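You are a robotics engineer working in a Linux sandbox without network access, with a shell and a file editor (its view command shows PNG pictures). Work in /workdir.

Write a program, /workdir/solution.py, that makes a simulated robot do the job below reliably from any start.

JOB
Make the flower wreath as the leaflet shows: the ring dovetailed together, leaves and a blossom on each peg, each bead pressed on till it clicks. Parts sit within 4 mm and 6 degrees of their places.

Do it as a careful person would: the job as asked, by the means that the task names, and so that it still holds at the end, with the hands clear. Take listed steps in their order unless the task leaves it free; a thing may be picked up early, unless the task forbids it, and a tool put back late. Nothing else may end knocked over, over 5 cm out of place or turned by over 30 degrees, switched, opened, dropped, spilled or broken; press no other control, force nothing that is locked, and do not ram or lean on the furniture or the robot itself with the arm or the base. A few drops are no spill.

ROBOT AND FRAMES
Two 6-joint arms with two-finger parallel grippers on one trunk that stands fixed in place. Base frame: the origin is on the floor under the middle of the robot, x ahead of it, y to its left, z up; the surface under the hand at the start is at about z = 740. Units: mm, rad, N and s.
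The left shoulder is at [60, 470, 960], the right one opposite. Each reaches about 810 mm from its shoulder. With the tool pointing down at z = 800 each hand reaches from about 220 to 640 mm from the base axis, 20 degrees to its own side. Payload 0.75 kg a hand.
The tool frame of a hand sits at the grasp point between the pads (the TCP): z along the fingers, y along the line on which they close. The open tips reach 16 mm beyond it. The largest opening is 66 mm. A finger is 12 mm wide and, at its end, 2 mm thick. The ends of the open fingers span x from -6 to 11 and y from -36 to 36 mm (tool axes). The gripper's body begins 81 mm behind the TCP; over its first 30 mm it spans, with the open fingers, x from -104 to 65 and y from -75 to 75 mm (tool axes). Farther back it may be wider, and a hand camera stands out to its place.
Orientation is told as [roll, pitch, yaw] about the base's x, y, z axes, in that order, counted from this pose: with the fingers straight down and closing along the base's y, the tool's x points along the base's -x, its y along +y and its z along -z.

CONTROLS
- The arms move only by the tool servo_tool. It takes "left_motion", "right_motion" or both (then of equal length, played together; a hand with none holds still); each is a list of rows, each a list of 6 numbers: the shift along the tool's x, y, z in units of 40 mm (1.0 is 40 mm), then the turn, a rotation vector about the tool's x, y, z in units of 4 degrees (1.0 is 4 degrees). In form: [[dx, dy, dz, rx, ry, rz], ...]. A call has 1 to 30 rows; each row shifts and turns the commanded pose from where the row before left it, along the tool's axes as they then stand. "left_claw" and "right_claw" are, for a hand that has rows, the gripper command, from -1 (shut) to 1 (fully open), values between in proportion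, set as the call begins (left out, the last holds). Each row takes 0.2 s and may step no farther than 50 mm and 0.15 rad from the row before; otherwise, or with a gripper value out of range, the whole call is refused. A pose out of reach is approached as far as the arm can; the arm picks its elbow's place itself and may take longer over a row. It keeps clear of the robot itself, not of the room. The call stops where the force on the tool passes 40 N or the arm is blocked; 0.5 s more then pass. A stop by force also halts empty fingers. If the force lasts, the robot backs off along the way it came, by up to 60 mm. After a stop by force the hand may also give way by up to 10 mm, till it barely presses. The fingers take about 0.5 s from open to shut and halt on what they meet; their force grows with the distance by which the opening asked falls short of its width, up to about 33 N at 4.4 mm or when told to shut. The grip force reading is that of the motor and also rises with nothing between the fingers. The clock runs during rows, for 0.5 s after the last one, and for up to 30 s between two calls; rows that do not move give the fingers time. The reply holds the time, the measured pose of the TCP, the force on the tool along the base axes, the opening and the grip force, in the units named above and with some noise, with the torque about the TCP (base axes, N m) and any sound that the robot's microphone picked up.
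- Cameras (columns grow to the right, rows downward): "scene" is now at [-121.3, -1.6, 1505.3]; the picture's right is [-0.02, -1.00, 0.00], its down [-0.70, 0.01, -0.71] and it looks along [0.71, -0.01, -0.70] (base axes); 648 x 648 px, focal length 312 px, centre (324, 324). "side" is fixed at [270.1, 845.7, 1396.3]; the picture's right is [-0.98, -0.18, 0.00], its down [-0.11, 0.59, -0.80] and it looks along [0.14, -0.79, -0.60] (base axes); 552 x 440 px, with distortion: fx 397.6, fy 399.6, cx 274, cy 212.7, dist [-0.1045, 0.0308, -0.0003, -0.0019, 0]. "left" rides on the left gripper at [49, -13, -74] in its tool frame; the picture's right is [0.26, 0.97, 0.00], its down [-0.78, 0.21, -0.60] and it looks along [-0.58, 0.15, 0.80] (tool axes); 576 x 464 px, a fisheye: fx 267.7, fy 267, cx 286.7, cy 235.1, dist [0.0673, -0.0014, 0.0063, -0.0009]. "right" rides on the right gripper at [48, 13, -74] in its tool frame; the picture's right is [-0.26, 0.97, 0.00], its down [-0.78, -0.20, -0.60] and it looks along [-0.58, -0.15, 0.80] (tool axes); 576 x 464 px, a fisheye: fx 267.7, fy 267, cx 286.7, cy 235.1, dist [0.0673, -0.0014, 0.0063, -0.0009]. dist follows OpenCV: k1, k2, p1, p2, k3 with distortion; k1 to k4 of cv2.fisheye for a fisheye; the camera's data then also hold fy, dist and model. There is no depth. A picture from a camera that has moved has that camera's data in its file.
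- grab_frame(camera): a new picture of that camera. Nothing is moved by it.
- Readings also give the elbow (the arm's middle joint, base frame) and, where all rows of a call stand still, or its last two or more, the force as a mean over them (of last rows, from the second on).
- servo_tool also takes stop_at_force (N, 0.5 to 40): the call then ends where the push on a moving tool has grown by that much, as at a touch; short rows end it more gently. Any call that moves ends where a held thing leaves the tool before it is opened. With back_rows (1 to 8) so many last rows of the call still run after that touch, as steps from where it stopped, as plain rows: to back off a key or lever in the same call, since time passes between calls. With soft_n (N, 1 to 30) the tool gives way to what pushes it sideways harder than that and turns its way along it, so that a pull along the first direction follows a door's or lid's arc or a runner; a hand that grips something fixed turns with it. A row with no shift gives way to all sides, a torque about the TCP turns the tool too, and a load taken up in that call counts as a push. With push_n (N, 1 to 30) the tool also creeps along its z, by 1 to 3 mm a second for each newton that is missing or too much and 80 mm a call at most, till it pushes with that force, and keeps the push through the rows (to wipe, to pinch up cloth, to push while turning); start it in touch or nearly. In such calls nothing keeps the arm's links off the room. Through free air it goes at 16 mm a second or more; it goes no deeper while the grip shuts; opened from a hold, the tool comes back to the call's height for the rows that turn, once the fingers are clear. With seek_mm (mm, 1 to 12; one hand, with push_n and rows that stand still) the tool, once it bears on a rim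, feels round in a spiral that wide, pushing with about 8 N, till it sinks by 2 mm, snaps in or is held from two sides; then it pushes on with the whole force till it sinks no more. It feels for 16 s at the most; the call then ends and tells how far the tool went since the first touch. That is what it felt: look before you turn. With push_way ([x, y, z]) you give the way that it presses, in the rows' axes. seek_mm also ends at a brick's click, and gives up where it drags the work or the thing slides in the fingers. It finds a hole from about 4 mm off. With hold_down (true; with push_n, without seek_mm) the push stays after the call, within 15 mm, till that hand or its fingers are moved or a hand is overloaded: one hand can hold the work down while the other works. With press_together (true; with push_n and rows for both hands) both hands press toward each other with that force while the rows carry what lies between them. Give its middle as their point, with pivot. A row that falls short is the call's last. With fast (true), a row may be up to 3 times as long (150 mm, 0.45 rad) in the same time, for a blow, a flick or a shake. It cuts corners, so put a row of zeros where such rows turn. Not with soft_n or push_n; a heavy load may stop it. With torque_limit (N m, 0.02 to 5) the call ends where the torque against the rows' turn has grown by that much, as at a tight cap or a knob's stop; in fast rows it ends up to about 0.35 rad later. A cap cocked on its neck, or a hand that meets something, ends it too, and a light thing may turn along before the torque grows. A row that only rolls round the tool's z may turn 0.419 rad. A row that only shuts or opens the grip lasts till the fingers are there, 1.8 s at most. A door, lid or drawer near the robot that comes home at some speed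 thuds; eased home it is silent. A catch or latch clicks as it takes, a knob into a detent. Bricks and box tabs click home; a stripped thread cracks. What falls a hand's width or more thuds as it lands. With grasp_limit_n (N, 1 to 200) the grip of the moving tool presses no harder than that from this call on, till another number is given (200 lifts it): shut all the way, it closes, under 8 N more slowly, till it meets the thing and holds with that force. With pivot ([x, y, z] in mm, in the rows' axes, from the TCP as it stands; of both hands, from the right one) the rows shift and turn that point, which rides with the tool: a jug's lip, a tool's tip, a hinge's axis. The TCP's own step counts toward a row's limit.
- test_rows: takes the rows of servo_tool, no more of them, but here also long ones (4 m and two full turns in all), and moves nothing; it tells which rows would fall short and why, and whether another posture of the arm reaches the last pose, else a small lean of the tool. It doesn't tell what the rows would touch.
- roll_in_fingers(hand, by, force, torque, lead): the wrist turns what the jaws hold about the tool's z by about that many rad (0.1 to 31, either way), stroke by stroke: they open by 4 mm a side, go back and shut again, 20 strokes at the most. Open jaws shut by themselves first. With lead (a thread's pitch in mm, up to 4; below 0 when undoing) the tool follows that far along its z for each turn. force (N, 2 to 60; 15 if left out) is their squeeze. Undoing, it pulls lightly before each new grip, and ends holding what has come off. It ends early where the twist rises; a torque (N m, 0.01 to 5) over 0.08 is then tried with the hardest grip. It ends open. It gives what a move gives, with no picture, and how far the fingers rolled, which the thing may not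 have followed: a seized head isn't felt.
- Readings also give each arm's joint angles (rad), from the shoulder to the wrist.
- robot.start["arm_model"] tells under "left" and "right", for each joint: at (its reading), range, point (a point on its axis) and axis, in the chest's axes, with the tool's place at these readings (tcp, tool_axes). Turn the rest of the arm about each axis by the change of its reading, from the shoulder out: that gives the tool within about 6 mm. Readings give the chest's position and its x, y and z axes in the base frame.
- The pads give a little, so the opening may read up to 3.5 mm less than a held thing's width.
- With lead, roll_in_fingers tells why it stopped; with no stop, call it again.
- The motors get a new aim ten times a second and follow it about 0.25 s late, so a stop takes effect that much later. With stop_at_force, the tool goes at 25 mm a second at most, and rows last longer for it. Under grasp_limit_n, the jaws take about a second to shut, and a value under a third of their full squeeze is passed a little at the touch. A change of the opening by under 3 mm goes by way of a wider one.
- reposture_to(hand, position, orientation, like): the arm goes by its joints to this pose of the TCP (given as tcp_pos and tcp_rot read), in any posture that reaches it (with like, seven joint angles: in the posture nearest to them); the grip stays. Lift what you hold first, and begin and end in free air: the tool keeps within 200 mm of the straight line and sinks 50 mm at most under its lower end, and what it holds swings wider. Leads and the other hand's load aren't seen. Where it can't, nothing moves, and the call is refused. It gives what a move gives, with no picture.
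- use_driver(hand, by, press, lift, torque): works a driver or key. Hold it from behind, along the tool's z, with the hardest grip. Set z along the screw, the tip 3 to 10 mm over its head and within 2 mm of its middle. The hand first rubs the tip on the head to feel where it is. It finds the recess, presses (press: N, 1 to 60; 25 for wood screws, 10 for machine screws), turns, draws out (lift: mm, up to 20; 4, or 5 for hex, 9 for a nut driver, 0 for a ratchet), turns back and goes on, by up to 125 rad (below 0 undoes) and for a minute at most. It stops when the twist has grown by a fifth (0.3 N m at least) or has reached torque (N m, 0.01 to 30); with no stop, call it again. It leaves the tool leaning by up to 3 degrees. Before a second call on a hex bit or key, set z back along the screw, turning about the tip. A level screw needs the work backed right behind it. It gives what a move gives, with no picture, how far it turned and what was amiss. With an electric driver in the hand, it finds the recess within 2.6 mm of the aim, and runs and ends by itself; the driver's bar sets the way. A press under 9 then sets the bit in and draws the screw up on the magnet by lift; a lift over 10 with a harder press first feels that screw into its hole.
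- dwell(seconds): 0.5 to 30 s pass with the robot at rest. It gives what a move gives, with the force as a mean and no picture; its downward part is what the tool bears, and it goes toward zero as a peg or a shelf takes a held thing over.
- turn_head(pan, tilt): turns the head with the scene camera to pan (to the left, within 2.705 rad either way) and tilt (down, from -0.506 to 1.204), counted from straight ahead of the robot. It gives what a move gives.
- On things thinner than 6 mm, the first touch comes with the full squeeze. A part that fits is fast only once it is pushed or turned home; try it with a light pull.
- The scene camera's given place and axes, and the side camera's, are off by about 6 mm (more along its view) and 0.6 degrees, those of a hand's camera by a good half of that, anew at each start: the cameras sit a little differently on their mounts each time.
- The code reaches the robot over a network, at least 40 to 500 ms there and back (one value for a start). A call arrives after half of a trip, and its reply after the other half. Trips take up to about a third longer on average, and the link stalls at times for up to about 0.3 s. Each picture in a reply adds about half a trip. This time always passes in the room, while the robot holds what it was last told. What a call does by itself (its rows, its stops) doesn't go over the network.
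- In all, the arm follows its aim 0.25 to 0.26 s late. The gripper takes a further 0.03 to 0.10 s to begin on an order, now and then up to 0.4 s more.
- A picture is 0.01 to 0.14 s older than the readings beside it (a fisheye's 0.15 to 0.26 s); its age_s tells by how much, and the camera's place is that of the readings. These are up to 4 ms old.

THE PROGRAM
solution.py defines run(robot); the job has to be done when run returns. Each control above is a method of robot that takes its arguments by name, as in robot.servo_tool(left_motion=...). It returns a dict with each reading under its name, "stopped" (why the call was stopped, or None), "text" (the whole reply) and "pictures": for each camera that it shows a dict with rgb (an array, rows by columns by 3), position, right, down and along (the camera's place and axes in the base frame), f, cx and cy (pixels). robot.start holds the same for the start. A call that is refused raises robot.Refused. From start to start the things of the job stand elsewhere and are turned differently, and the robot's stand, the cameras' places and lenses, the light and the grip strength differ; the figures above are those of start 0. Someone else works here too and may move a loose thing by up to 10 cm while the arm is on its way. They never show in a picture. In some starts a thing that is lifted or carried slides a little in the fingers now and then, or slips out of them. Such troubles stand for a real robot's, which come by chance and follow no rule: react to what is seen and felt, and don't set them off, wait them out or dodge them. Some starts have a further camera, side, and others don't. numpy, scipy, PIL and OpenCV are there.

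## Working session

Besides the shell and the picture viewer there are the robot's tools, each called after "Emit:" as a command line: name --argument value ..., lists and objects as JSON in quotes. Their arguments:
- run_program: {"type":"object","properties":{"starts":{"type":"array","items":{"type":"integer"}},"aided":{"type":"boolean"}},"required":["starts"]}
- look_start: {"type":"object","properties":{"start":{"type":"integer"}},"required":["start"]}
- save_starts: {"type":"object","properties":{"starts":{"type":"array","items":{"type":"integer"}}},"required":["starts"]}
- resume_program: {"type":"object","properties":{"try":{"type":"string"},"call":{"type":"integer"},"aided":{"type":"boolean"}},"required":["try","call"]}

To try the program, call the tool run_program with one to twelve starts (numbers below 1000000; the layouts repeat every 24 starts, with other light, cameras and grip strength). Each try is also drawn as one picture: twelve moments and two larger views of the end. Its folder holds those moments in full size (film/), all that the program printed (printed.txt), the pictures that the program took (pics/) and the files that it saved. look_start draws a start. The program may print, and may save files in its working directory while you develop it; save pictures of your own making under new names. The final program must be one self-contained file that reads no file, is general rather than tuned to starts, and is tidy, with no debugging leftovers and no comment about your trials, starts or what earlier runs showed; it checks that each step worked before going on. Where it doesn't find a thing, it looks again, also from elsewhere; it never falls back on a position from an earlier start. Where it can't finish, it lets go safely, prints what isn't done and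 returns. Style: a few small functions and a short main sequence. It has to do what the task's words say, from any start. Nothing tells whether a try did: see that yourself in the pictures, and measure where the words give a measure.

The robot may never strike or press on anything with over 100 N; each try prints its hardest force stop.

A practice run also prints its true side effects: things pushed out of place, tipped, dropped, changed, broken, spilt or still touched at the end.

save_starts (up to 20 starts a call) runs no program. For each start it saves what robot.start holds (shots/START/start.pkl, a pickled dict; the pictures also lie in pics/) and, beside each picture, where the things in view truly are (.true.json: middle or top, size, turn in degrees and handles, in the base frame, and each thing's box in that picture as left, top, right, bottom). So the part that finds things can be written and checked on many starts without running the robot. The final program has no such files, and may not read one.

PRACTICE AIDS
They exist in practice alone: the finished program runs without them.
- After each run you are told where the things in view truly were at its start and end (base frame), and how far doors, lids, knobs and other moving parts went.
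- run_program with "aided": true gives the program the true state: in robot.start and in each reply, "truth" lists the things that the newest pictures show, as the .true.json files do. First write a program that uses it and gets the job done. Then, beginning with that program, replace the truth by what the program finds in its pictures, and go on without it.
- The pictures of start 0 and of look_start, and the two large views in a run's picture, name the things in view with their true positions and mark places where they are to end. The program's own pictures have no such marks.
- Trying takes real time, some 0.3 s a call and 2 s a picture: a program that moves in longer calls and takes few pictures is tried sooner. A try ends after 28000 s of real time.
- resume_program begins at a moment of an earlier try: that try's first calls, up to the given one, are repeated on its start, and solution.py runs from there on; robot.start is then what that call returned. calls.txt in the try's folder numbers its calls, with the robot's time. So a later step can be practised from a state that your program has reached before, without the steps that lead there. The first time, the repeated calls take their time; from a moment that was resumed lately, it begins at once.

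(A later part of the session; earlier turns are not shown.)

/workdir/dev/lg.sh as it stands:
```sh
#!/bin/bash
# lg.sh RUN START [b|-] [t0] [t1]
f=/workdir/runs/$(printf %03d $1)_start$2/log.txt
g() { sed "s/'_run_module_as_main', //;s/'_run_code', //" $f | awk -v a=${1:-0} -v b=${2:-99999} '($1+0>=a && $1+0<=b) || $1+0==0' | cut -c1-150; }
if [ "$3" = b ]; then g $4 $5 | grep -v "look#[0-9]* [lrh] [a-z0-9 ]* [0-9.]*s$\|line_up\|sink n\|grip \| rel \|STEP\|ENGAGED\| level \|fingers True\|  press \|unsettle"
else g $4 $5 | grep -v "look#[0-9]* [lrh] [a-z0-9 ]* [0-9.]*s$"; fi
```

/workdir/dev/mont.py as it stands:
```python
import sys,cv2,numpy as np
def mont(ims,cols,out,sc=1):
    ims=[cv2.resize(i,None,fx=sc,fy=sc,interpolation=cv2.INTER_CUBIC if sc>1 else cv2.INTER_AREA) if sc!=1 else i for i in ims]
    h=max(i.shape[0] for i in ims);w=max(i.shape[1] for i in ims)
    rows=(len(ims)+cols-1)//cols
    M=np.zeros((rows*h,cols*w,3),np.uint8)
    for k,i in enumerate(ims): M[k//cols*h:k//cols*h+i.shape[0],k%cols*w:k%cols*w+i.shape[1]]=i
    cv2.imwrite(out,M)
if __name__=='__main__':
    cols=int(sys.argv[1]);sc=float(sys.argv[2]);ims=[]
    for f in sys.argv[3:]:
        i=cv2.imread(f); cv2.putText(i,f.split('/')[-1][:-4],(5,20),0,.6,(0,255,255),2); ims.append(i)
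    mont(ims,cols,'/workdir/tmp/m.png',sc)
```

```bash
cd /workdir && cat src/d_arms.py
```

```text
# --------------------------------------------------------------------------------- arms

UPPER_ARM, FOREARM, WRIST = np.array([59.55, 0, 300]), 300, 199.75
STRAIGHT = np.arctan2(UPPER_ARM[0], UPPER_ARM[2])
DOWN = np.diag([-1.0, 1, -1, 1])
TIPS = pose((4.3, 0, 15.55))
LOWEST, HIGHEST = np.array([(-1.5, -0.8, 0.42, -2.9, 0.35, -2.9), (1.5, 1.19, 2.7, 2.9, 2.1, 2.9)])
SPARE = np.array([0.3, 0.03, 0.12, 0.13, 0.08, 0.13])
STIFFNESS = np.array([43, 265, 227, 78, 37, 10]) * 1e3  # N mm per rad
HOUSING_ENDS, BODY_FRONT = np.array([(-112, -28, -115), (-112, 28, -115), (75, 0, -90)]), 200


class Trouble(Exception):
    """A step did not work out."""


def chain(q):
    """The tool's pose, seen from the shoulder, at these joint angles."""
    return (about("z", q[0]) @ about("y", q[1]) @ pose(UPPER_ARM, (0, q[2], 0)) @ about("z", q[3])
            @ pose(FOREARM * UP, (0, q[4], 0)) @ pose(WRIST * UP, q[5] * UP))


def unchain(T):
    """The joint angles for one pose of the tool or for many."""
    x, y, z = (T[..., :3, 3] - WRIST * T[..., :3, 2]).T
    upper = norm(UPPER_ARM)
    bend = np.arccos(np.clip((x * x + y * y + z * z - upper ** 2 - FOREARM ** 2) / (2 * upper * FOREARM), -1, 1))
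    swing = np.arctan2(y, x)
    lean = np.arctan2(np.hypot(x, y), z) - np.arctan2(FOREARM * np.sin(bend), upper + FOREARM * np.cos(bend))
    along = at_height(polar(np.sin(lean + bend), swing), 0) + np.multiply.outer(np.cos(lean + bend), UP)
    across = at_height(polar(1, swing + pi / 2), 0)
    R = np.stack([np.cross(across, along), across, along], -2) @ T[..., :3, :3]
    return np.stack([swing, lean - STRAIGHT, bend + STRAIGHT, np.arctan2(R[..., 1, 2], R[..., 0, 2]),
                     tilt_of(R), np.arctan2(R[..., 2, 1], -R[..., 2, 0])], -1)


def loads(q):
    """The part of its greatest load that each joint bears."""
    _, shoulder, elbow, roll, wrist, _ = q.T
    out, up = np.sin(shoulder + elbow), np.cos(shoulder + elbow)
    return np.stack([0 * out, np.sin(shoulder + STRAIGHT), out, out * np.sin(roll) * np.sin(wrist),
                     out * np.cos(roll) * np.cos(wrist) + up * np.sin(wrist), 0 * out], -1)


def friction(q):
    """By how much the command leads each joint when that turns backward, and when forward."""
    middle = np.array([0, -16 - 16 * loads(q)[1], -4, -0.5, 0, 0])
    play = np.array([2.9, 16 + 5 * loads(q)[1], 6, 2.3, 3.7, 3.4])
    return np.array([middle - play, middle + play]) / 1000


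def both_fingers(points, opening):
    return [(points + (0, opening / 2, 0)) * (1, side, 1) for side in (1, -1)]


class Head:
    """The scene camera and the errors of its given pose."""

    def __init__(self, robot, belief):
        self.robot, self.errors, self.cast, self.read = robot, np.zeros(6), np.zeros(2), None
        belief.add(self, spread(6, 10, 0.7, 0.7))

    def correct(self, change):
        self.errors += change

    def eye(self):
        return stepped(self.read, self.errors)

    def slopes(self):
        return np.eye(6)

    def view(self):
        picture = self.robot.grab_frame(camera="scene")["pictures"]["scene"]
        self.read = camera_pose(picture)
        return View(picture, self.eye(), self.cast)


class Arm:
    """An arm with its camera. The hand's frame lies between the finger tips.

    The errors are six each of: joint offsets, sag, base pose, hand pose, and a rest that
    changes with the posture.
    """
    REST = spread(0.9, 0.9, 0.25, 0.25)
    DOUBT = np.diag(np.r_[[0.06 ** 2] * 6, [0.02 ** 2] * 6, np.diag(spread(5, 5, 0.5, 0.5)),
                          np.diag(spread(1.5, 1.5, 0.4, 0.4)), np.diag(REST)])

    def __init__(self, robot, belief, side):
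        self.robot, self.belief, self.side, self.sign = robot, belief, side, 1 if side == "left" else -1
        self.shoulder = pose((60, 470 * self.sign, 960))
        self.errors, self.cast, self.held, self.parked = np.zeros(30), np.zeros(2), None, False
        belief.add(self, self.DOUBT)
        tool, picture = self.tool_in(robot.start), robot.start["pictures"][side]
        self.mount = self.given_mount = inv(tool @ TIPS) @ camera_pose(picture)
        self.q = self.command = unchain(inv(self.shoulder) @ tool)
        self.trim, self.opening, self.mounts = np.zeros((2, 6)), robot.start[side + "_gripper_width"], []
        self.find_fingers(View(picture, self.eye(), self.cast))

    def call(self, control, **arguments):
        """Calls a control of the robot, and listens for a held bead snapping on or popping off."""
        try:
            reply = getattr(self.robot, control)(**arguments)
        except self.robot.Refused as refusal:
            raise Trouble(f"the {self.side} arm refuses: {refusal}") from None
        for sound in re.findall("snap|click|pop", reply["text"].partition("heard:")[2]):
            if self.held and self.held.kind == "bead":
                self.held.clicked = sound != "pop"
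        return reply

    def correct(self, change):
        self.errors += change

    def hand(self, q=None, errors=None):
        """The hand's true pose at these joint readings."""
        q = self.q if q is None else q
        offset, sag, base, tool, rest = (self.errors if errors is None else errors).reshape(5, 6)
        return stepped(stepped(self.shoulder, base) @ chain(q + offset + sag * loads(q)) @ TIPS, tool + rest)

    def joints_for(self, hands):
        offset, sag, base, tool, rest = self.errors.reshape(5, 6)
        q = unchain(inv(stepped(self.shoulder, base)) @ hands @ inv(stepped(TIPS, tool + rest))) - offset
        return q - sag * loads(q - sag * loads(q))

    def strain(self, hands):
        """How awkward these poses are for the arm; infinite where it does not reach."""
        q = self.joints_for(hands)
        q[:, 2] += min(0, self.errors[2] + self.errors[8] + 0.05)
        room = np.minimum(q - LOWEST, HIGHEST - q)
        nearness = np.exp(-room.clip(0) / (0.1, 0.05, 0.3, 0.15, 0.15, 0.15))
        front = pose((350, 0, MAT)) @ DOWN
        as_read = self.shoulder @ chain(self.joints_for(front)) @ TIPS @ inv(front)
        clear = apply(as_read @ hands, HOUSING_ENDS)[..., 0].min(1) > BODY_FRONT
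        return np.where(clear & (room.min(1) > 0), nearness @ (1, 2, 5, 1, 2, 1), np.inf)

    def reaches(self, hand):
        q = self.joints_for(hand)
        return (q > LOWEST - SPARE).all() and (q < HIGHEST + SPARE).all()

    def eye(self):
        return self.hand() @ self.mount

    def slopes(self):
        """The camera's step for a unit of each error."""
        hand = self.hand()
        steps = [step_to(hand, self.hand(errors=self.errors + change)) for change in 1e-3 * np.eye(30)]
        return adjoint(inv(self.mount)) @ np.transpose(steps) * 1e3

    def learn_hand(self, step, covariance):
        """The hand truly lies about this step from where it is thought to be."""
        weight = inv(covariance)
        self.belief.learn(self.belief.rows((self, adjoint(self.mount) @ self.slopes())), weight, weight @ step)

    def tool_in(self, reply):
        roll, pitch, yaw = reply[self.side + "_tcp_rot"]
        return pose(reply[self.side + "_tcp_pos"], yaw * UP) @ about("y", pitch) @ about("x", roll) @ DOWN

    def note(self, tool):
        """Takes in a new reading of the tool's pose."""
        q = unchain(inv(self.shoulder) @ tool)
        kept = np.exp(-norm(q - self.q) / 0.8)
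        self.errors[24:] *= kept
        self.belief.fade(self.span[24:], kept, self.REST)
        self.q = q

    def view(self):
        return View(self.call("grab_frame", camera=self.side)["pictures"][self.side], self.eye(), self.cast)

    def hide_hand(self, view):
        view.blind[int(0.86 * len(view.blind)):] = 1
        for points in both_fingers(FINGER, self.opening) + both_fingers(KNUCKLE, self.opening):
            between = np.vstack([np.linspace(a, b, 6) for a, b in itertools.combinations(points, 2)])
            hull = cv2.convexHull(np.int32(view.pixels(between, self.hand())))
            cv2.fillPoly(view.blind, [hull], 1)
            cv2.polylines(view.blind, [hull], True, 1, 5)

    def find_fingers(self, view):
        """Measures how the camera sits on the hand, from both finger tips. Two pictures have to agree."""
        tips, hand = [Lump(points, "black") for points in both_fingers(TIP, self.opening)], view.T @ inv(self.given_mount)
        prior = adjoint(self.mount) @ spread(3, 6, 0.35, 0.35) @ adjoint(self.mount).T
        guesses = [hand @ pose((x, y, 0)) for x in range(-12, 13, 3) for y in range(-12, 13, 3)]
        for _ in range(2):
            fit = best_fit(view, tips, hand, prior, (), guesses)
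            if not fit.hits:
                return False
            guesses = [pose(far * unit(apply(fit.T, tip.points[0]) - view.T[:3, 3])) @ fit.T
                       for tip in tips for far in range(-18, 19, 3)]
        if any(Fit(view, [tip], fit.T, prior / 1e4).share < 0.4 for tip in tips):
            return False
        mount = inv(fit.T) @ view.T
        agreed = any(norm(step_to(mount, other)[:3]) < 0.7 for other in self.mounts)
        self.mounts.append(mount)
        self.mount = mount if agreed else self.mount
        return agreed

    def reposture(self, q):
        """Goes by the joints through free air. The commanded pose is known afresh after that."""
        tool = self.shoulder @ chain(q)
        R = tool @ DOWN
        angles = [np.arctan2(R[2, 1], R[2, 2]), -np.arcsin(R[2, 0]), yaw_of(R)]
        like = np.insert(q * (-self.sign, 1, 1, -self.sign, 1, -self.sign), 2, 0)
        self.call("reposture_to", hand=self.side, position=tool[:3, 3].tolist(),
                  orientation=np.array(angles).tolist(), like=like.tolist())
        self.command = q
        self.send([q])

    def send(self, commands, opening=None):
        """Plays these commanded joint angles, one a row."""
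        claw = {} if opening is None else {self.side + "_claw": float(np.clip(opening / 33 - 1, -1, 1))}
        self.parked = False
        for first in range(0, len(commands), 30):
            poses = [chain(q) for q in [self.command, *commands[first:first + 30]]]
            rows = [step_to(a, b) / np.repeat([40, radians(4)], 3) for a, b in zip(poses, poses[1:])]
            reply = self.call("servo_tool", **{self.side + "_motion": np.array(rows).tolist()}, **claw)
            self.command, self.opening = commands[:first + 30][-1], reply[self.side + "_gripper_width"]
            self.note(self.tool_in(reply))
            if reply["stopped"] or "out of reach" in reply["text"]:
                self.command = self.q
                raise Trouble(f"the {self.side} arm stopped: {reply['stopped'] or 'out of reach'}")

    def follow(self, path, opening=None, rest=2, free=True):
        """Goes through these joint readings, with the command ahead of each joint by its friction.

        What a move through free air falls short by goes into the friction's trim.
        """
        rows, reached = [self.command], self.q
        for q in np.clip(path, LOWEST - SPARE, HIGHEST + SPARE):
            backward, forward = friction(q) + self.trim
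            way = np.tanh((q - reached) / 0.0007)
            command = q + (forward + backward + way * (forward - backward)) / 2
            step = step_to(chain(rows[-1]), chain(command))
            count = 1 + int(max(norm(step[:3]) / 45, norm(step[3:]) / 0.135))
            rows.extend(np.linspace(rows[-1], command, count + 1)[1:])
            reached = np.clip(reached, command - forward, command - backward)
        self.send(rows[1:] + rows[-1:] * rest, opening)
        if free:
            self.trim += (0.15 + np.outer((-0.05, 0.05), way)) * (abs(way) > 0.9) * np.clip(q - self.q, -0.006, 0.006)
            self.trim -= 0.02 * (self.trim - self.trim.mean(0))

    def glide(self, hand, pace=15, **options):
        """Moves the hand in a straight line, by pace mm a row."""
        start = self.hand()
        step = step_to(start, hand)
        shares = np.linspace(0, 1, 2 + int(max(norm(step[:3]), 200 * norm(step[3:])) / pace))[1:]
        self.follow([self.joints_for(stepped(start, step * share)) for share in shares], **options)

    def lead_per_newton(self):
        """How far each joint's command must lead for the hand to press straight down with 1 N."""
        levers = [self.hand(self.q + change)[2, 3] - self.hand()[2, 3] for change in 1e-3 * np.eye(6)]
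        return -1e3 * np.array(levers) / STIFFNESS

    def grip(self, opening):
        """Moves the fingers alone."""
        self.send([self.command] * 3, opening)
```

```bash
cd /workdir && dev/lg.sh 21 16 b 900 1200; echo; dev/lg.sh 21 18 b 780 1500 | head -50
```

```text
   0 fingers False [0.5 -1.8 3.9|-0.1 0.2 0.1]
   0 fingers False [1.2 1.4 0.5|-0.1 0.1 -0.0]
 926 PUT pu1 (385.1 54.5 757.2 y150.8 t0.0) 2[-0.6 0.9 0.3|0.0 -0.3 0.1]
 926 PICK call 673 pi0 right cost 0.7 w50 (512.3 -331.4 760.0 y-2.9 t0.0) lean 11 at [-2.5 -0.9 -0.8] to (386.3 -39.6 757.0 y-5.6 t0.0)
 957 PUT pi0 (386.0 -40.4 757.1 y-6.0 t0.0) 3[0.4 0.5 0.4|-0.1 0.1 -0.2]
 957 PICK call 699 pu0 right cost 0.8 w50 (461.7 -412.2 760.1 y20.2 t0.0) lean 11 at [ 0.   2.6 -0.8] to (466.8 -88.1 757.0 y-162.1 t0.0)
 984 STOPPED stopped in row 16 (right hand): the held thing left the tool; the commanded pose is now the measured one
 984 TEXT stopped in row 16 (right hand): the held thing left the tool; the commanded pose is now the measured one
 984 TROUBLE the right arm stopped: stopped in row 16 (right hand): the held thing left the tool; the commanded pose is now ['thread', 'hover', 'trave
 986 GATHER {'purple'}
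 992 NEW pu1(629.5 -120.0 743.4 y47.8 t0.3)
 992 gathered, lacking set()
 992 PICK call 718 pu1 right cost 3.5 w50 (629.5 -120.0 743.4 y47.8 t0.3) lean 37 at [ 3.1 -1.6  3.1] to (466.7 -88.4 757.0 y-18.2 t0.0)
1015 TROUBLE the grasp of the purple failed ['build', 'advance', 'handle', 'grasp']
1019 PICK call 735 pu1 right cost 4.0 w50 (631.4 -119.2 742.9 y47.5 t0.3) lean -32 at [2.8 1.7 3.1] to (467.2 -87.7 757.0 y125.8 t0.0)
1028  look#164 r le3 ma0 se4 tr1 MISS pu1 0.3s
1028 TROUBLE the purple does not show where it was ['handle', 'grasp', 'confirm', 'expect', 'miss']
1032 GATHER {'purple'}
1039 NEW pu1(661.0 -38.0 742.4 y23.3 t0.1)
1039 gathered, lacking set()
1039 PICK call 744 pu1 left cost inf w50 (661.0 -38.0 742.4 y23.3 t0.1) lean -42 at [ 2.5 -2.7  3.8] to (370.0 -400.0 750.0 y0.0 t0.0)
1039 TROUBLE no hand can get at a purple ['build', 'advance', 'lay_down', 'handle', 'grasp']
1043 PICK call 747 pu1 left cost inf w50 (661.0 -38.0 742.4 y23.3 t0.1) lean -42 at [ 2.5 -2.7  3.8] to (370.0 -400.0 750.0 y0.0 t0.0)
1043 TROUBLE no hand can get at a purple ['build', 'advance', 'lay_down', 'handle', 'grasp']
1047 PICK call 750 pu1 left cost inf w50 (661.0 -38.0 742.4 y23.3 t0.1) lean -42 at [ 2.5 -2.7  3.8] to (370.0 -400.0 750.0 y0.0 t0.0)
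1047 TROUBLE no hand can get at a purple ['build', 'advance', 'lay_down', 'handle', 'grasp']
1050 PICK call 753 pu1 left cost inf w50 (661.0 -38.0 742.4 y23.3 t0.1) lean -42 at [ 2.5 -2.7  3.8] to (370.0 -400.0 750.0 y0.0 t0.0)
1050 TROUBLE no hand can get at a purple ['build', 'advance', 'lay_down', 'handle', 'grasp']
1053 PICK call 756 pu1 left cost inf w50 (661.0 -38.0 742.4 y23.3 t0.1) lean -42 at [ 2.5 -2.7  3.8] to (370.0 -400.0 750.0 y0.0 t0.0)
1053 TROUBLE no hand can get at a purple ['build', 'advance', 'lay_down', 'handle', 'grasp']
1056 PICK call 759 pu1 left cost inf w50 (661.0 -38.0 742.4 y23.3 t0.1) lean -42 at [ 2.5 -2.7  3.8] to (370.0 -400.0 750.0 y0.0 t0.0)
1056 TROUBLE no hand can get at a purple ['build', 'advance', 'lay_down', 'handle', 'grasp']
: too many troubles

1056 END calls 759 pics 165 cpu 58

   0 fingers False [-1.0 1.7 4.0|-0.4 0.0 0.0]
   0 fingers False [-1.2 5.7 -2.4|-0.1 0.0 0.1]
 784 PUT se4 (393.0 149.3 750.0 y120.4 t0.1)
 798 PICK call 575 se4 left cost 0.3 w42 (392.6 150.3 750.0 y120.4 t0.1) lean 30 at [0.  0.  4.2] to (395.6 -37.8 743.0 y-177.8 t0.0)
 911 PUT se4 (394.2 -35.3 742.8 y-178.4 t0.0) 2[0.3 -1.3 -0.3|0.1 0.0 -0.2] 4[0.2 0.8 0.4|-0.2 0.1 0.9]
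 911 PICK call 678 le3 left cost inf w20 (663.0 -278.4 760.0 y86.3 t0.0) lean -42 at [2.7 0.  1.7] to (392.0 150.0 750.0 y0.0 t0.0)
 911 TROUBLE no hand can get at a leaf ['build', 'advance', 'lay_down', 'handle', 'grasp']
 915 PICK call 681 le4 left cost 2.3 w44 (450.4 315.8 760.4 y-0.1 t0.1) lean 21 at [25.6  0.   0.9] to (533.6 50.6 753.0 y153.8 t0.0)
 954 PUT le4 (535.1 50.3 753.3 y152.6 t0.0) 1[-0.2 0.2 0.4|0.1 -0.0 -0.1]
 954 PICK call 706 le0 right cost 2.4 w44 (583.4 -273.2 760.0 y86.3 t0.0) lean 21 at [-25.6  -0.    0.9] to (439.0 47.6 753.0 y31.4 t0.0)
1013 PUT le0 (440.1 48.3 753.4 y31.9 t0.0) 2[0.7 0.1 0.3|-0.1 0.0 0.4]
1013 PICK call 740 le1 right cost 1.1 w20 (504.0 -267.9 760.1 y86.4 t0.1) lean 11 at [ 0.8 -0.   0.5] to (394.3 -35.1 753.0 y91.8 t0.0)
1056 PUT le1 (394.7 -36.3 753.3 y92.0 t0.0) 3[0.1 0.2 0.7|0.0 -0.1 0.1]
1056 PICK call 766 le2 right cost 1.0 w20 (424.2 -262.4 760.1 y86.4 t0.0) lean 11 at [-0.8  0.   0.5] to (444.6 -117.0 753.0 y151.1 t0.0)
1089 PUT le2 (446.3 -117.3 753.3 y152.4 t0.0) 4[-0.4 0.7 0.4|-0.2 -0.0 0.2]
1089 PICK call 791 le3 left cost inf w20 (663.3 -277.7 760.1 y86.3 t0.1) lean -42 at [2.7 0.  1.7] to (392.0 150.0 750.0 y0.0 t0.0)
1089 TROUBLE no hand can get at a leaf ['build', 'advance', 'lay_down', 'handle', 'grasp']
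1093 PICK call 794 le3 left cost inf w20 (663.3 -277.7 760.1 y86.3 t0.1) lean -42 at [2.7 0.  1.7] to (392.0 150.0 750.0 y0.0 t0.0)
1093 TROUBLE no hand can get at a leaf ['build', 'advance', 'lay_down', 'handle', 'grasp']
1096 PICK call 797 le3 left cost inf w20 (663.3 -277.7 760.1 y86.3 t0.1) lean -42 at [2.7 0.  1.7] to (392.0 150.0 750.0 y0.0 t0.0)
1096 TROUBLE no hand can get at a leaf ['build', 'advance', 'lay_down', 'handle', 'grasp']
1100 PICK call 800 le3 left cost inf w20 (663.3 -277.7 760.1 y86.3 t0.1) lean -42 at [2.7 0.  1.7] to (392.0 150.0 750.0 y0.0 t0.0)
1100 TROUBLE no hand can get at a leaf ['build', 'advance', 'lay_down', 'handle', 'grasp']
1103 PICK call 803 le3 left cost inf w20 (663.3 -277.7 760.1 y86.3 t0.1) lean -42 at [2.7 0.  1.7] to (392.0 150.0 750.0 y0.0 t0.0)
1103 TROUBLE no hand can get at a leaf ['build', 'advance', 'lay_down', 'handle', 'grasp']
1106 PICK call 806 le3 left cost inf w20 (663.3 -277.7 760.1 y86.3 t0.1) lean -42 at [2.7 0.  1.7] to (392.0 150.0 750.0 y0.0 t0.0)
1106 TROUBLE no hand can get at a leaf ['build', 'advance', 'lay_down', 'handle', 'grasp']
: too many troubles

1106 END calls 806 pics 167 cpu 55
```

```bash
cd /workdir && dev/lg.sh 21 23 b 700 1300 | cut -c1-140| head -50; ls runs/021_start23 runs/021_start23/film
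```

```text
   0 fingers False [4.1 -1.7 3.1|-0.1 0.1 0.4]
   0 fingers False [7.4 -0.7 1.8|0.0 0.1 0.2]
 778 TROUBLE the leaf does not go in ['build', 'advance', 'handle', 'thread', 'engage']
 817 PUT le4 (390.9 104.6 750.1 y-149.5 t0.0)
 824  look#98 l be3 le4 ma0 se2 se4 tr0 MISS se3 0.4s
 829 PICK call 433 le4 left cost 3.4 w20 (390.8 104.5 750.4 y-149.4 t0.0) lean 30 at [ 2.  -0.   2.6] to (537.5 24.7 753.0 y-52.8 t0.0)
 856 TROUBLE the leaf does not go in ['build', 'advance', 'handle', 'thread', 'engage']
 879 PUT le4 (503.9 103.7 753.9 y-90.0 t2.5)
 896 PICK call 467 le4 left cost 2.7 w44 (502.8 104.2 753.9 y-90.0 t2.5) lean -24 at [-25.5   0.    0.9] to (523.6 40.0 753.0 y-44.2 t0.0)
 951 PUT le4 (534.2 21.1 753.1 y-54.7 t0.0) 1[-2.3 -0.4 0.2|-0.1 0.2 -0.0]
 951 PICK call 497 le3 right cost 2.6 w44 (369.8 -297.5 760.3 y94.1 t0.0) lean 30 at [25.   0.   1.2] to (443.4 59.1 753.0 y-171.5 t0.0)
1003 PUT le3 (447.4 58.2 753.2 y-172.6 t0.0) 2[-19.2 4.2 0.4|0.0 0.1 -9.8]
1003 PICK call 525 le3 left cost 1.8 w20 (447.4 58.2 753.2 y-172.6 t0.0) lean 11 at [-0.8  0.   0.5] to (427.8 56.5 753.0 y-162.8 t0.0)
1139  look#138 l bo0 ma0 se2 se4 tr0 MISS le3 0.5s
1139 TROUBLE the leaf does not show where it was ['thread', 'settle', 'let_go', 'expect', 'miss']
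1145 GATHER {'leaf'}
1157 NEW le4(430.0 67.7 760.9 y16.0 t39.8)
1157 gathered, lacking set()
1157 PICK call 618 le4 left cost inf w20 (430.0 67.7 760.9 y16.0 t39.8) lean -39 at [2.7 0.  1.7] to (348.0 -378.0 750.0 y60.0 t0.0)
1157 TROUBLE no hand can get at a leaf ['build', 'advance', 'lay_down', 'handle', 'grasp']
1163 PICK call 621 le4 left cost inf w20 (430.0 67.7 760.9 y16.0 t39.8) lean -39 at [2.7 0.  1.7] to (348.0 -378.0 750.0 y60.0 t0.0)
1163 TROUBLE no hand can get at a leaf ['build', 'advance', 'lay_down', 'handle', 'grasp']
1168 PICK call 624 le4 left cost inf w20 (430.0 67.7 760.9 y16.0 t39.8) lean -39 at [2.7 0.  1.7] to (348.0 -378.0 750.0 y60.0 t0.0)
1168 TROUBLE no hand can get at a leaf ['build', 'advance', 'lay_down', 'handle', 'grasp']
1173 PICK call 627 le4 left cost inf w20 (430.0 67.7 760.9 y16.0 t39.8) lean -39 at [2.7 0.  1.7] to (348.0 -378.0 750.0 y60.0 t0.0)
1173 TROUBLE no hand can get at a leaf ['build', 'advance', 'lay_down', 'handle', 'grasp']
1177 PICK call 630 le4 left cost inf w20 (430.0 67.7 760.9 y16.0 t39.8) lean -39 at [2.7 0.  1.7] to (348.0 -378.0 750.0 y60.0 t0.0)
1177 TROUBLE no hand can get at a leaf ['build', 'advance', 'lay_down', 'handle', 'grasp']
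: too many troubles

1177 END calls 630 pics 140 cpu 54
runs/021_start23:
calls.txt
film
film.png
log.pkl
log.txt
pics
printed.txt
solution.py

runs/021_start23/film:
00_0s.png
01_37s.png
02_79s.png
03_137s.png
04_198s.png
05_278s.png
06_391s.png
07_547s.png
08_713s.png
09_887s.png
10_1040s.png
11_1177s.png
```

```bash
cd /workdir && cat dev/rel.sh; dev/rel.sh 21 23 700 870; cat dev/see.py | head -40
```

```text
#!/bin/bash
# rel.sh RUN START t0 t1
awk -v a=$3 -v b=$4 '$1>=a && $1<=b' /workdir/runs/$(printf %03d $1)_start$2/log.txt | grep "rel \|ENGAGED\|PUT\|PICK\|TROUB\|STRIKE" | sed "s/ *rel //;s/ j3.*//;s/call [0-9]* //;s/ (.*lean/ lean/;s/^ *//;s/ \['.*//;s/|[^]]*\] \[/ ;/" | tr '\n' ' '; echo
709[-8.7 -1.4 14.5|-0.0 1.1 -4.1] 714[2.3 -1.7 24.0|-0.2 0.6 2.2] 721[-9.7 -0.3 14.7|-0.1 0.7 -4.3] 725[5.5 -1.3 23.5|0.1 -0.4 3.9] 730[-9.3 0.6 15.7|-0.4 0.0 -4.6] 734[4.8 0.3 24.5|0.1 0.0 3.6] 738[-10.6 -0.3 15.2|-0.0 0.4 -5.6] 742[3.5 -0.7 26.0|-0.2 0.2 3.6] 747[-13.1 1.3 14.9|0.0 0.2 -6.7] 749[3.9 3.0 23.5|-0.2 0.8 4.7] 755[-17.3 -0.4 14.8|0.1 1.3 -8.7] 758[9.6 0.5 24.2|-0.0 -0.3 6.7] 765[-16.6 2.3 11.9|-0.0 -0.2 -8.3] 768[-3.4 2.8 23.5|-0.4 3.2 1.5] 775[-2.3 -3.6 19.8|0.4 6.4 -2.6] 778[-8.2 -0.6 24.9|0.1 2.1 -4.6] 778 TROUBLE the leaf does not go in 817 PUT le4 (390.9 104.6 750.1 y-149.5 t0.0) 829 PICK le4 left cost 3.4 w20 lean 30 at [ 2.  -0.   2.6] to (537.5 24.7 753.0 y-52.8 t0.0) 856 TROUBLE the leaf does not go in 
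"""see.py RUN n n.. [sc=1] [cols=3] [crop=x0,y0,x1,y1] [pre] [plain]; RUN may be given again between numbers"""
from rp import *
from mont import mont
import os
o=dict(a.split('=') for a in sys.argv if '=' in a);ims=[]
for a in sys.argv[1:]:
    if '_' in a: log=load(a.lstrip('_'))
    elif a[0].isdigit():
        lo,hi=(a.split('-')*2)[:2] if '-' not in a else a.split('-')
        for n in range(int(lo),int(hi)+1):
            if n not in log['by']: ims.append(cv2.imread(log['pics'][n-1]));continue
            w,c,v=world(log['by'][n],'pre' if 'pre' in sys.argv else 'post')
            ims.append(draw(w,v,float(o.get('sc',1)),eval(o.get('crop','None')),'plain' in sys.argv,str(n)))
if os.path.exists('/workdir/tmp/m.png'): os.remove('/workdir/tmp/m.png')
mont(ims,min(len(ims),int(o.get('cols',3))),'/workdir/tmp/m.png')
```

```bash
cd /workdir && dev/lg.sh 21 23 b 0 700 | cut -c1-140| tail -32; awk '$1>=680 && $1<=730' runs/021_start23/log.txt | grep "look\|unsettle"
```

```text
   0 fingers False [4.1 -1.7 3.1|-0.1 0.1 0.4]
   0 fingers False [7.4 -0.7 1.8|0.0 0.1 0.2]
  10 survey (484.0 -92.0 740.0 y0.0 t0.0)
  99 GATHER {'bead'}
 116 gathered, lacking set()
 116 ring (528.8 -128.1 743.0 y-30.0 t0.0) 2 errors [array([ 0.5, -0.4,  0.1, -0.6, -0. , -3.5]), array([ 1.1, -0. , -0.1, -2.1, -0.3, -2.1]
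 116 PICK call 41 bo0 right cost 1.9 w42 (561.2 -150.4 743.0 y-25.8 t0.2) lean -11 at [ -2.1 -19.8   3.5] to (528.8 -128.1 743.0 y-30.0 t0.0
 159 PUT bo0 (528.4 -128.3 742.9 y-29.8 t0.0)
 159 PICK call 65 se0 right cost 2.0 w42 (428.9 -41.2 742.9 y148.1 t0.9) lean 11 at [-6.9 35.6  3.5] to (590.0 -180.0 743.0 y120.0 t0.0)
 198 PUT se0 (591.0 -179.5 742.8 y119.7 t0.1)
 198 PICK call 87 se3 left cost 3.4 w42 (611.1 51.2 746.9 y-99.1 t12.5) lean 30 at [ -6.9 -35.6   4.5] to (480.0 238.0 750.0 y-30.0 t0.0)
 249 PUT se3 (480.5 237.4 749.9 y-29.9 t0.0)
 249 PICK call 112 se3 left cost 5.5 w42 (480.5 237.4 749.9 y-29.9 t0.0) lean 37 at [0.  0.  4.5] to (528.4 -33.7 743.0 y30.2 t0.0)
 307 PUT se3 (528.0 -34.5 742.9 y30.1 t0.0) 0[0.8 0.5 -0.2|0.0 0.1 -0.1]
 307 PICK call 145 se0 right cost 2.9 w42 (591.1 -180.1 742.8 y119.7 t0.1) lean -11 at [-1.7 18.1  3.5] to (445.5 -178.0 743.0 y-89.9 t0.0)
 340 STOPPED stopped in row 1 (right hand): the held thing left the tool; the commanded pose is now the measured one
 340 TEXT stopped in row 1 (right hand): the held thing left the tool; the commanded pose is now the measured one
 340 TROUBLE the right arm stopped: stopped in row 1 (right hand): the held thing left the tool; the commanded pose is now  ['dovetail', 'ho
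 344 GATHER {'segment'}
 353 NEW se4(588.5 -181.4 742.4 y120.0 t0.3)
 353 gathered, lacking set()
 353 PICK call 165 se4 right cost 2.9 w42 (588.5 -181.4 742.4 y120.0 t0.3) lean -11 at [-1.7 18.1  3.5] to (445.7 -177.8 743.0 y-89.9 t0.0)
 396 PUT se4 (445.2 -177.7 742.8 y-90.5 t0.0) 0[-0.2 -0.6 -0.3|-0.0 -0.2 -0.5]
 396 PICK call 187 se1 left cost 7.6 w42 (604.8 204.0 750.1 y160.4 t0.7) lean 37 at [-1.7 18.1  4.5] to (363.4 -129.4 743.0 y-150.5 t0.0)
 512 PUT se1 (366.9 -124.3 742.9 y-152.8 t0.1) 5[-0.2 -1.3 -0.2|0.1 0.0 -0.3]
 512 PICK call 253 se0 left cost 2.9 w42 (418.3 144.8 750.2 y-128.7 t0.3) lean 21 at [-6.9 35.6  3.9] to (371.5 -29.4 743.0 y147.2 t0.0)
 576 PUT se0 (370.7 -31.0 742.8 y147.1 t0.0) 4[0.0 -1.0 -0.3|0.0 0.0 -0.5]
 576 PICK call 291 se3 left cost 2.9 w42 (427.4 433.4 740.0 y30.7 t0.3) lean 30 at [ -1.7 -18.1   4.2] to (449.0 11.6 743.0 y89.8 t0.0)
 669 PUT se3 (474.2 18.1 743.0 y83.2 t0.0) 1[-1.1 -2.6 0.1|-0.0 -0.1 -0.9] 3[3.0 2.9 0.0|0.0 0.0 2.0]
 669 PICK call 344 le4 left cost 4.5 w44 (397.2 270.5 760.3 y0.5 t0.1) lean 37 at [24.6  0.   1.5] to (548.7 -36.2 753.0 y114.1 t0.0)
: too many troubles

 682  look#76 l be0 be4 le4 tr0 0.1s
 685  look#77 l be0 be4 le4 tr0 0.1s
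 700   unsettle se1 2
 700  look#78 l bo0 le0 le4 ma0 se1 se2 se3 se4 0.2s
 703  look#79 l bo0 le4 ma0 se1 se2 se3 se4 0.2s
 709  look#80 l bo0 le4 ma0 se1 se2 se3 se4 0.2s
 714  look#81 l bo0 le4 ma0 se1 se2 se3 se4 0.2s
 721  look#82 l bo0 le4 ma0 se1 se2 se3 se4 0.2s
 725  look#83 l bo0 le4 ma0 se1 se2 se3 se4 0.2s
 730  look#84 l bo0 le4 ma0 se1 se2 se3 se4 0.2s
```

```bash
cd /workdir && dev/rel.sh 21 23 576 670; python3 dev/see.py 21_23 75 78 79 80 81 82 cols=3
```

```text
576 PUT se0 (370.7 -31.0 742.8 y147.1 t0.0) 4[0.0 -1.0 -0.3|0.0 0.0 -0.5] 576 PICK se3 left cost 2.9 w42 lean 30 at [ -1.7 -18.1   4.2] to (449.0 11.6 743.0 y89.8 t0.0) 633[-0.6 -0.1 5.3 ;-1.2 9.5 11.6|3.9 0.1 -0.0] 642[-0.8 -0.9 0.6 ;-4.8 7.3 8.3|4.7 0.4 3.2] 645[-1.3 -1.7 1.2 ;-1.1 4.7 12.0|6.6 -0.5 1.9] 654[-1.1 -1.6 0.2 ;1.6 4.4 3.3|1.8 -0.9 0.9] 657[-1.8 -1.9 1.5 ;0.5 3.0 13.1|7.1 -0.1 1.3] 661[-2.2 -2.6 0.6 ;1.0 2.4 4.5|2.3 -0.2 0.8] 661  ENGAGED 669 PUT se3 (474.2 18.1 743.0 y83.2 t0.0) 1[-1.1 -2.6 0.1|-0.0 -0.1 -0.9] 3[3.0 2.9 0.0|0.0 0.0 2.0] 669 PICK le4 left cost 4.5 w44 lean 37 at [24.6  0.   1.5] to (548.7 -36.2 753.0 y114.1 t0.0) 
```

View /workdir/tmp/m.png

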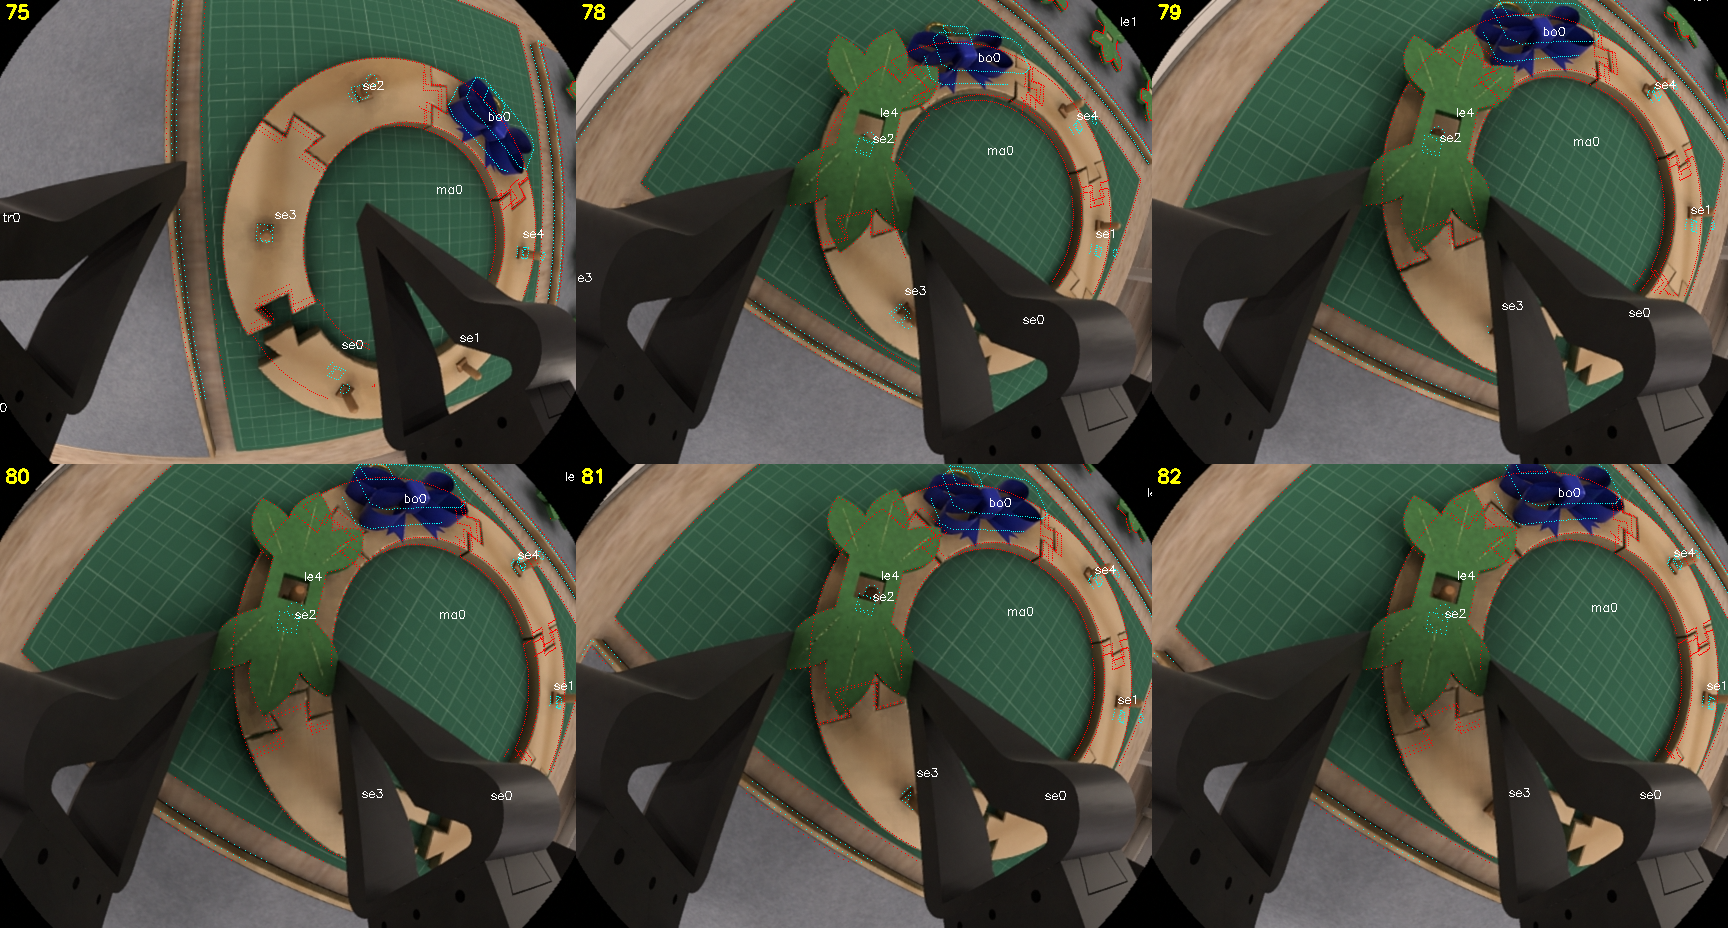

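```bash
cd /workdir && awk '$1>=600 && $1<=670' runs/021_start23/log.txt | cut -c1-120; python3 dev/see.py 21_23 68 69 70 71 72 74 cols=3
```

```text
 600  grip 0.0 -> 40.7
 620  look#67 l bo0 ma0 se0 se2 se3 se4 tr0 0.3s
 622  look#68 l bo0 ma0 se2 se3 se4 0.3s
 632  line_up n 6 off 0.54 -1.3 [-0.7 -1.2]
 633  sink n 1 off 1.30 -0.4
 633  look#69 l bo0 ma0 se2 se3 se4 0.3s
 633    rel [-0.6 -0.1 5.3|-0.1 0.1 -0.0] [-1.2 9.5 11.6|3.9 0.1 -0.0] j3 1.13
 639  line_up n 3 off 0.53 -1.1 [1.2 0.7]
 642  sink n 2 off 0.80 0.5
 642   unsettle se2 2
 642  look#70 l bo0 se2 se3 se4 0.2s
 642    rel [-0.8 -0.9 0.6|0.8 0.5 3.2] [-4.8 7.3 8.3|4.7 0.4 3.2] j3 1.12
 645   unsettle se2 2
 645  look#71 l bo0 ma0 se2 se3 se4 0.3s
 645    rel [-1.3 -1.7 1.2|2.6 -0.4 1.9] [-1.1 4.7 12.0|6.6 -0.5 1.9] j3 1.09
 652  line_up n 5 off 0.60 -1.2 [-0.9  0.2]
 654  sink n 1 off 0.53 -2.3
 654  look#72 l bo0 se2 se3 se4 0.2s
 654    rel [-1.1 -1.6 0.2|1.8 -0.9 0.9] [1.6 4.4 3.3|1.8 -0.9 0.9] j3 1.15
 657  look#73 l bo0 ma0 se2 se3 se4 0.2s
 657    rel [-1.8 -1.9 1.5|3.2 -0.0 1.3] [0.5 3.0 13.1|7.1 -0.1 1.3] j3 1.05
 659  line_up n 1 off 0.40 1.5 [0. 0.]
 661  sink n 1 off 0.53 -1.6
 661  look#74 l bo0 se2 se3 se4 0.2s
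 661    rel [-2.2 -2.6 0.6|2.3 -0.2 0.8] [1.0 2.4 4.5|2.3 -0.2 0.8] j3 1.12
 661  ENGAGED
 664  sink n 1 off 0.96 0.6
 666  grip 51.7 -> 51.6
 669  look#75 l bo0 ma0 se2 se3 se4 tr0 0.2s
 669  level se3 -0.2 t0.6
 669 PUT se3 (474.2 18.1 743.0 y83.2 t0.0) 1[-1.1 -2.6 0.1|-0.0 -0.1 -0.9] 3[3.0 2.9 0.0|0.0 0.0 2.0]
 669 STEP leaf 1
 669 PICK call 344 le4 left cost 4.5 w44 (397.2 270.5 760.3 y0.5 t0.1) lean 37 at [24.6  0.   1.5] to (548.7 -36.2 753.0
```

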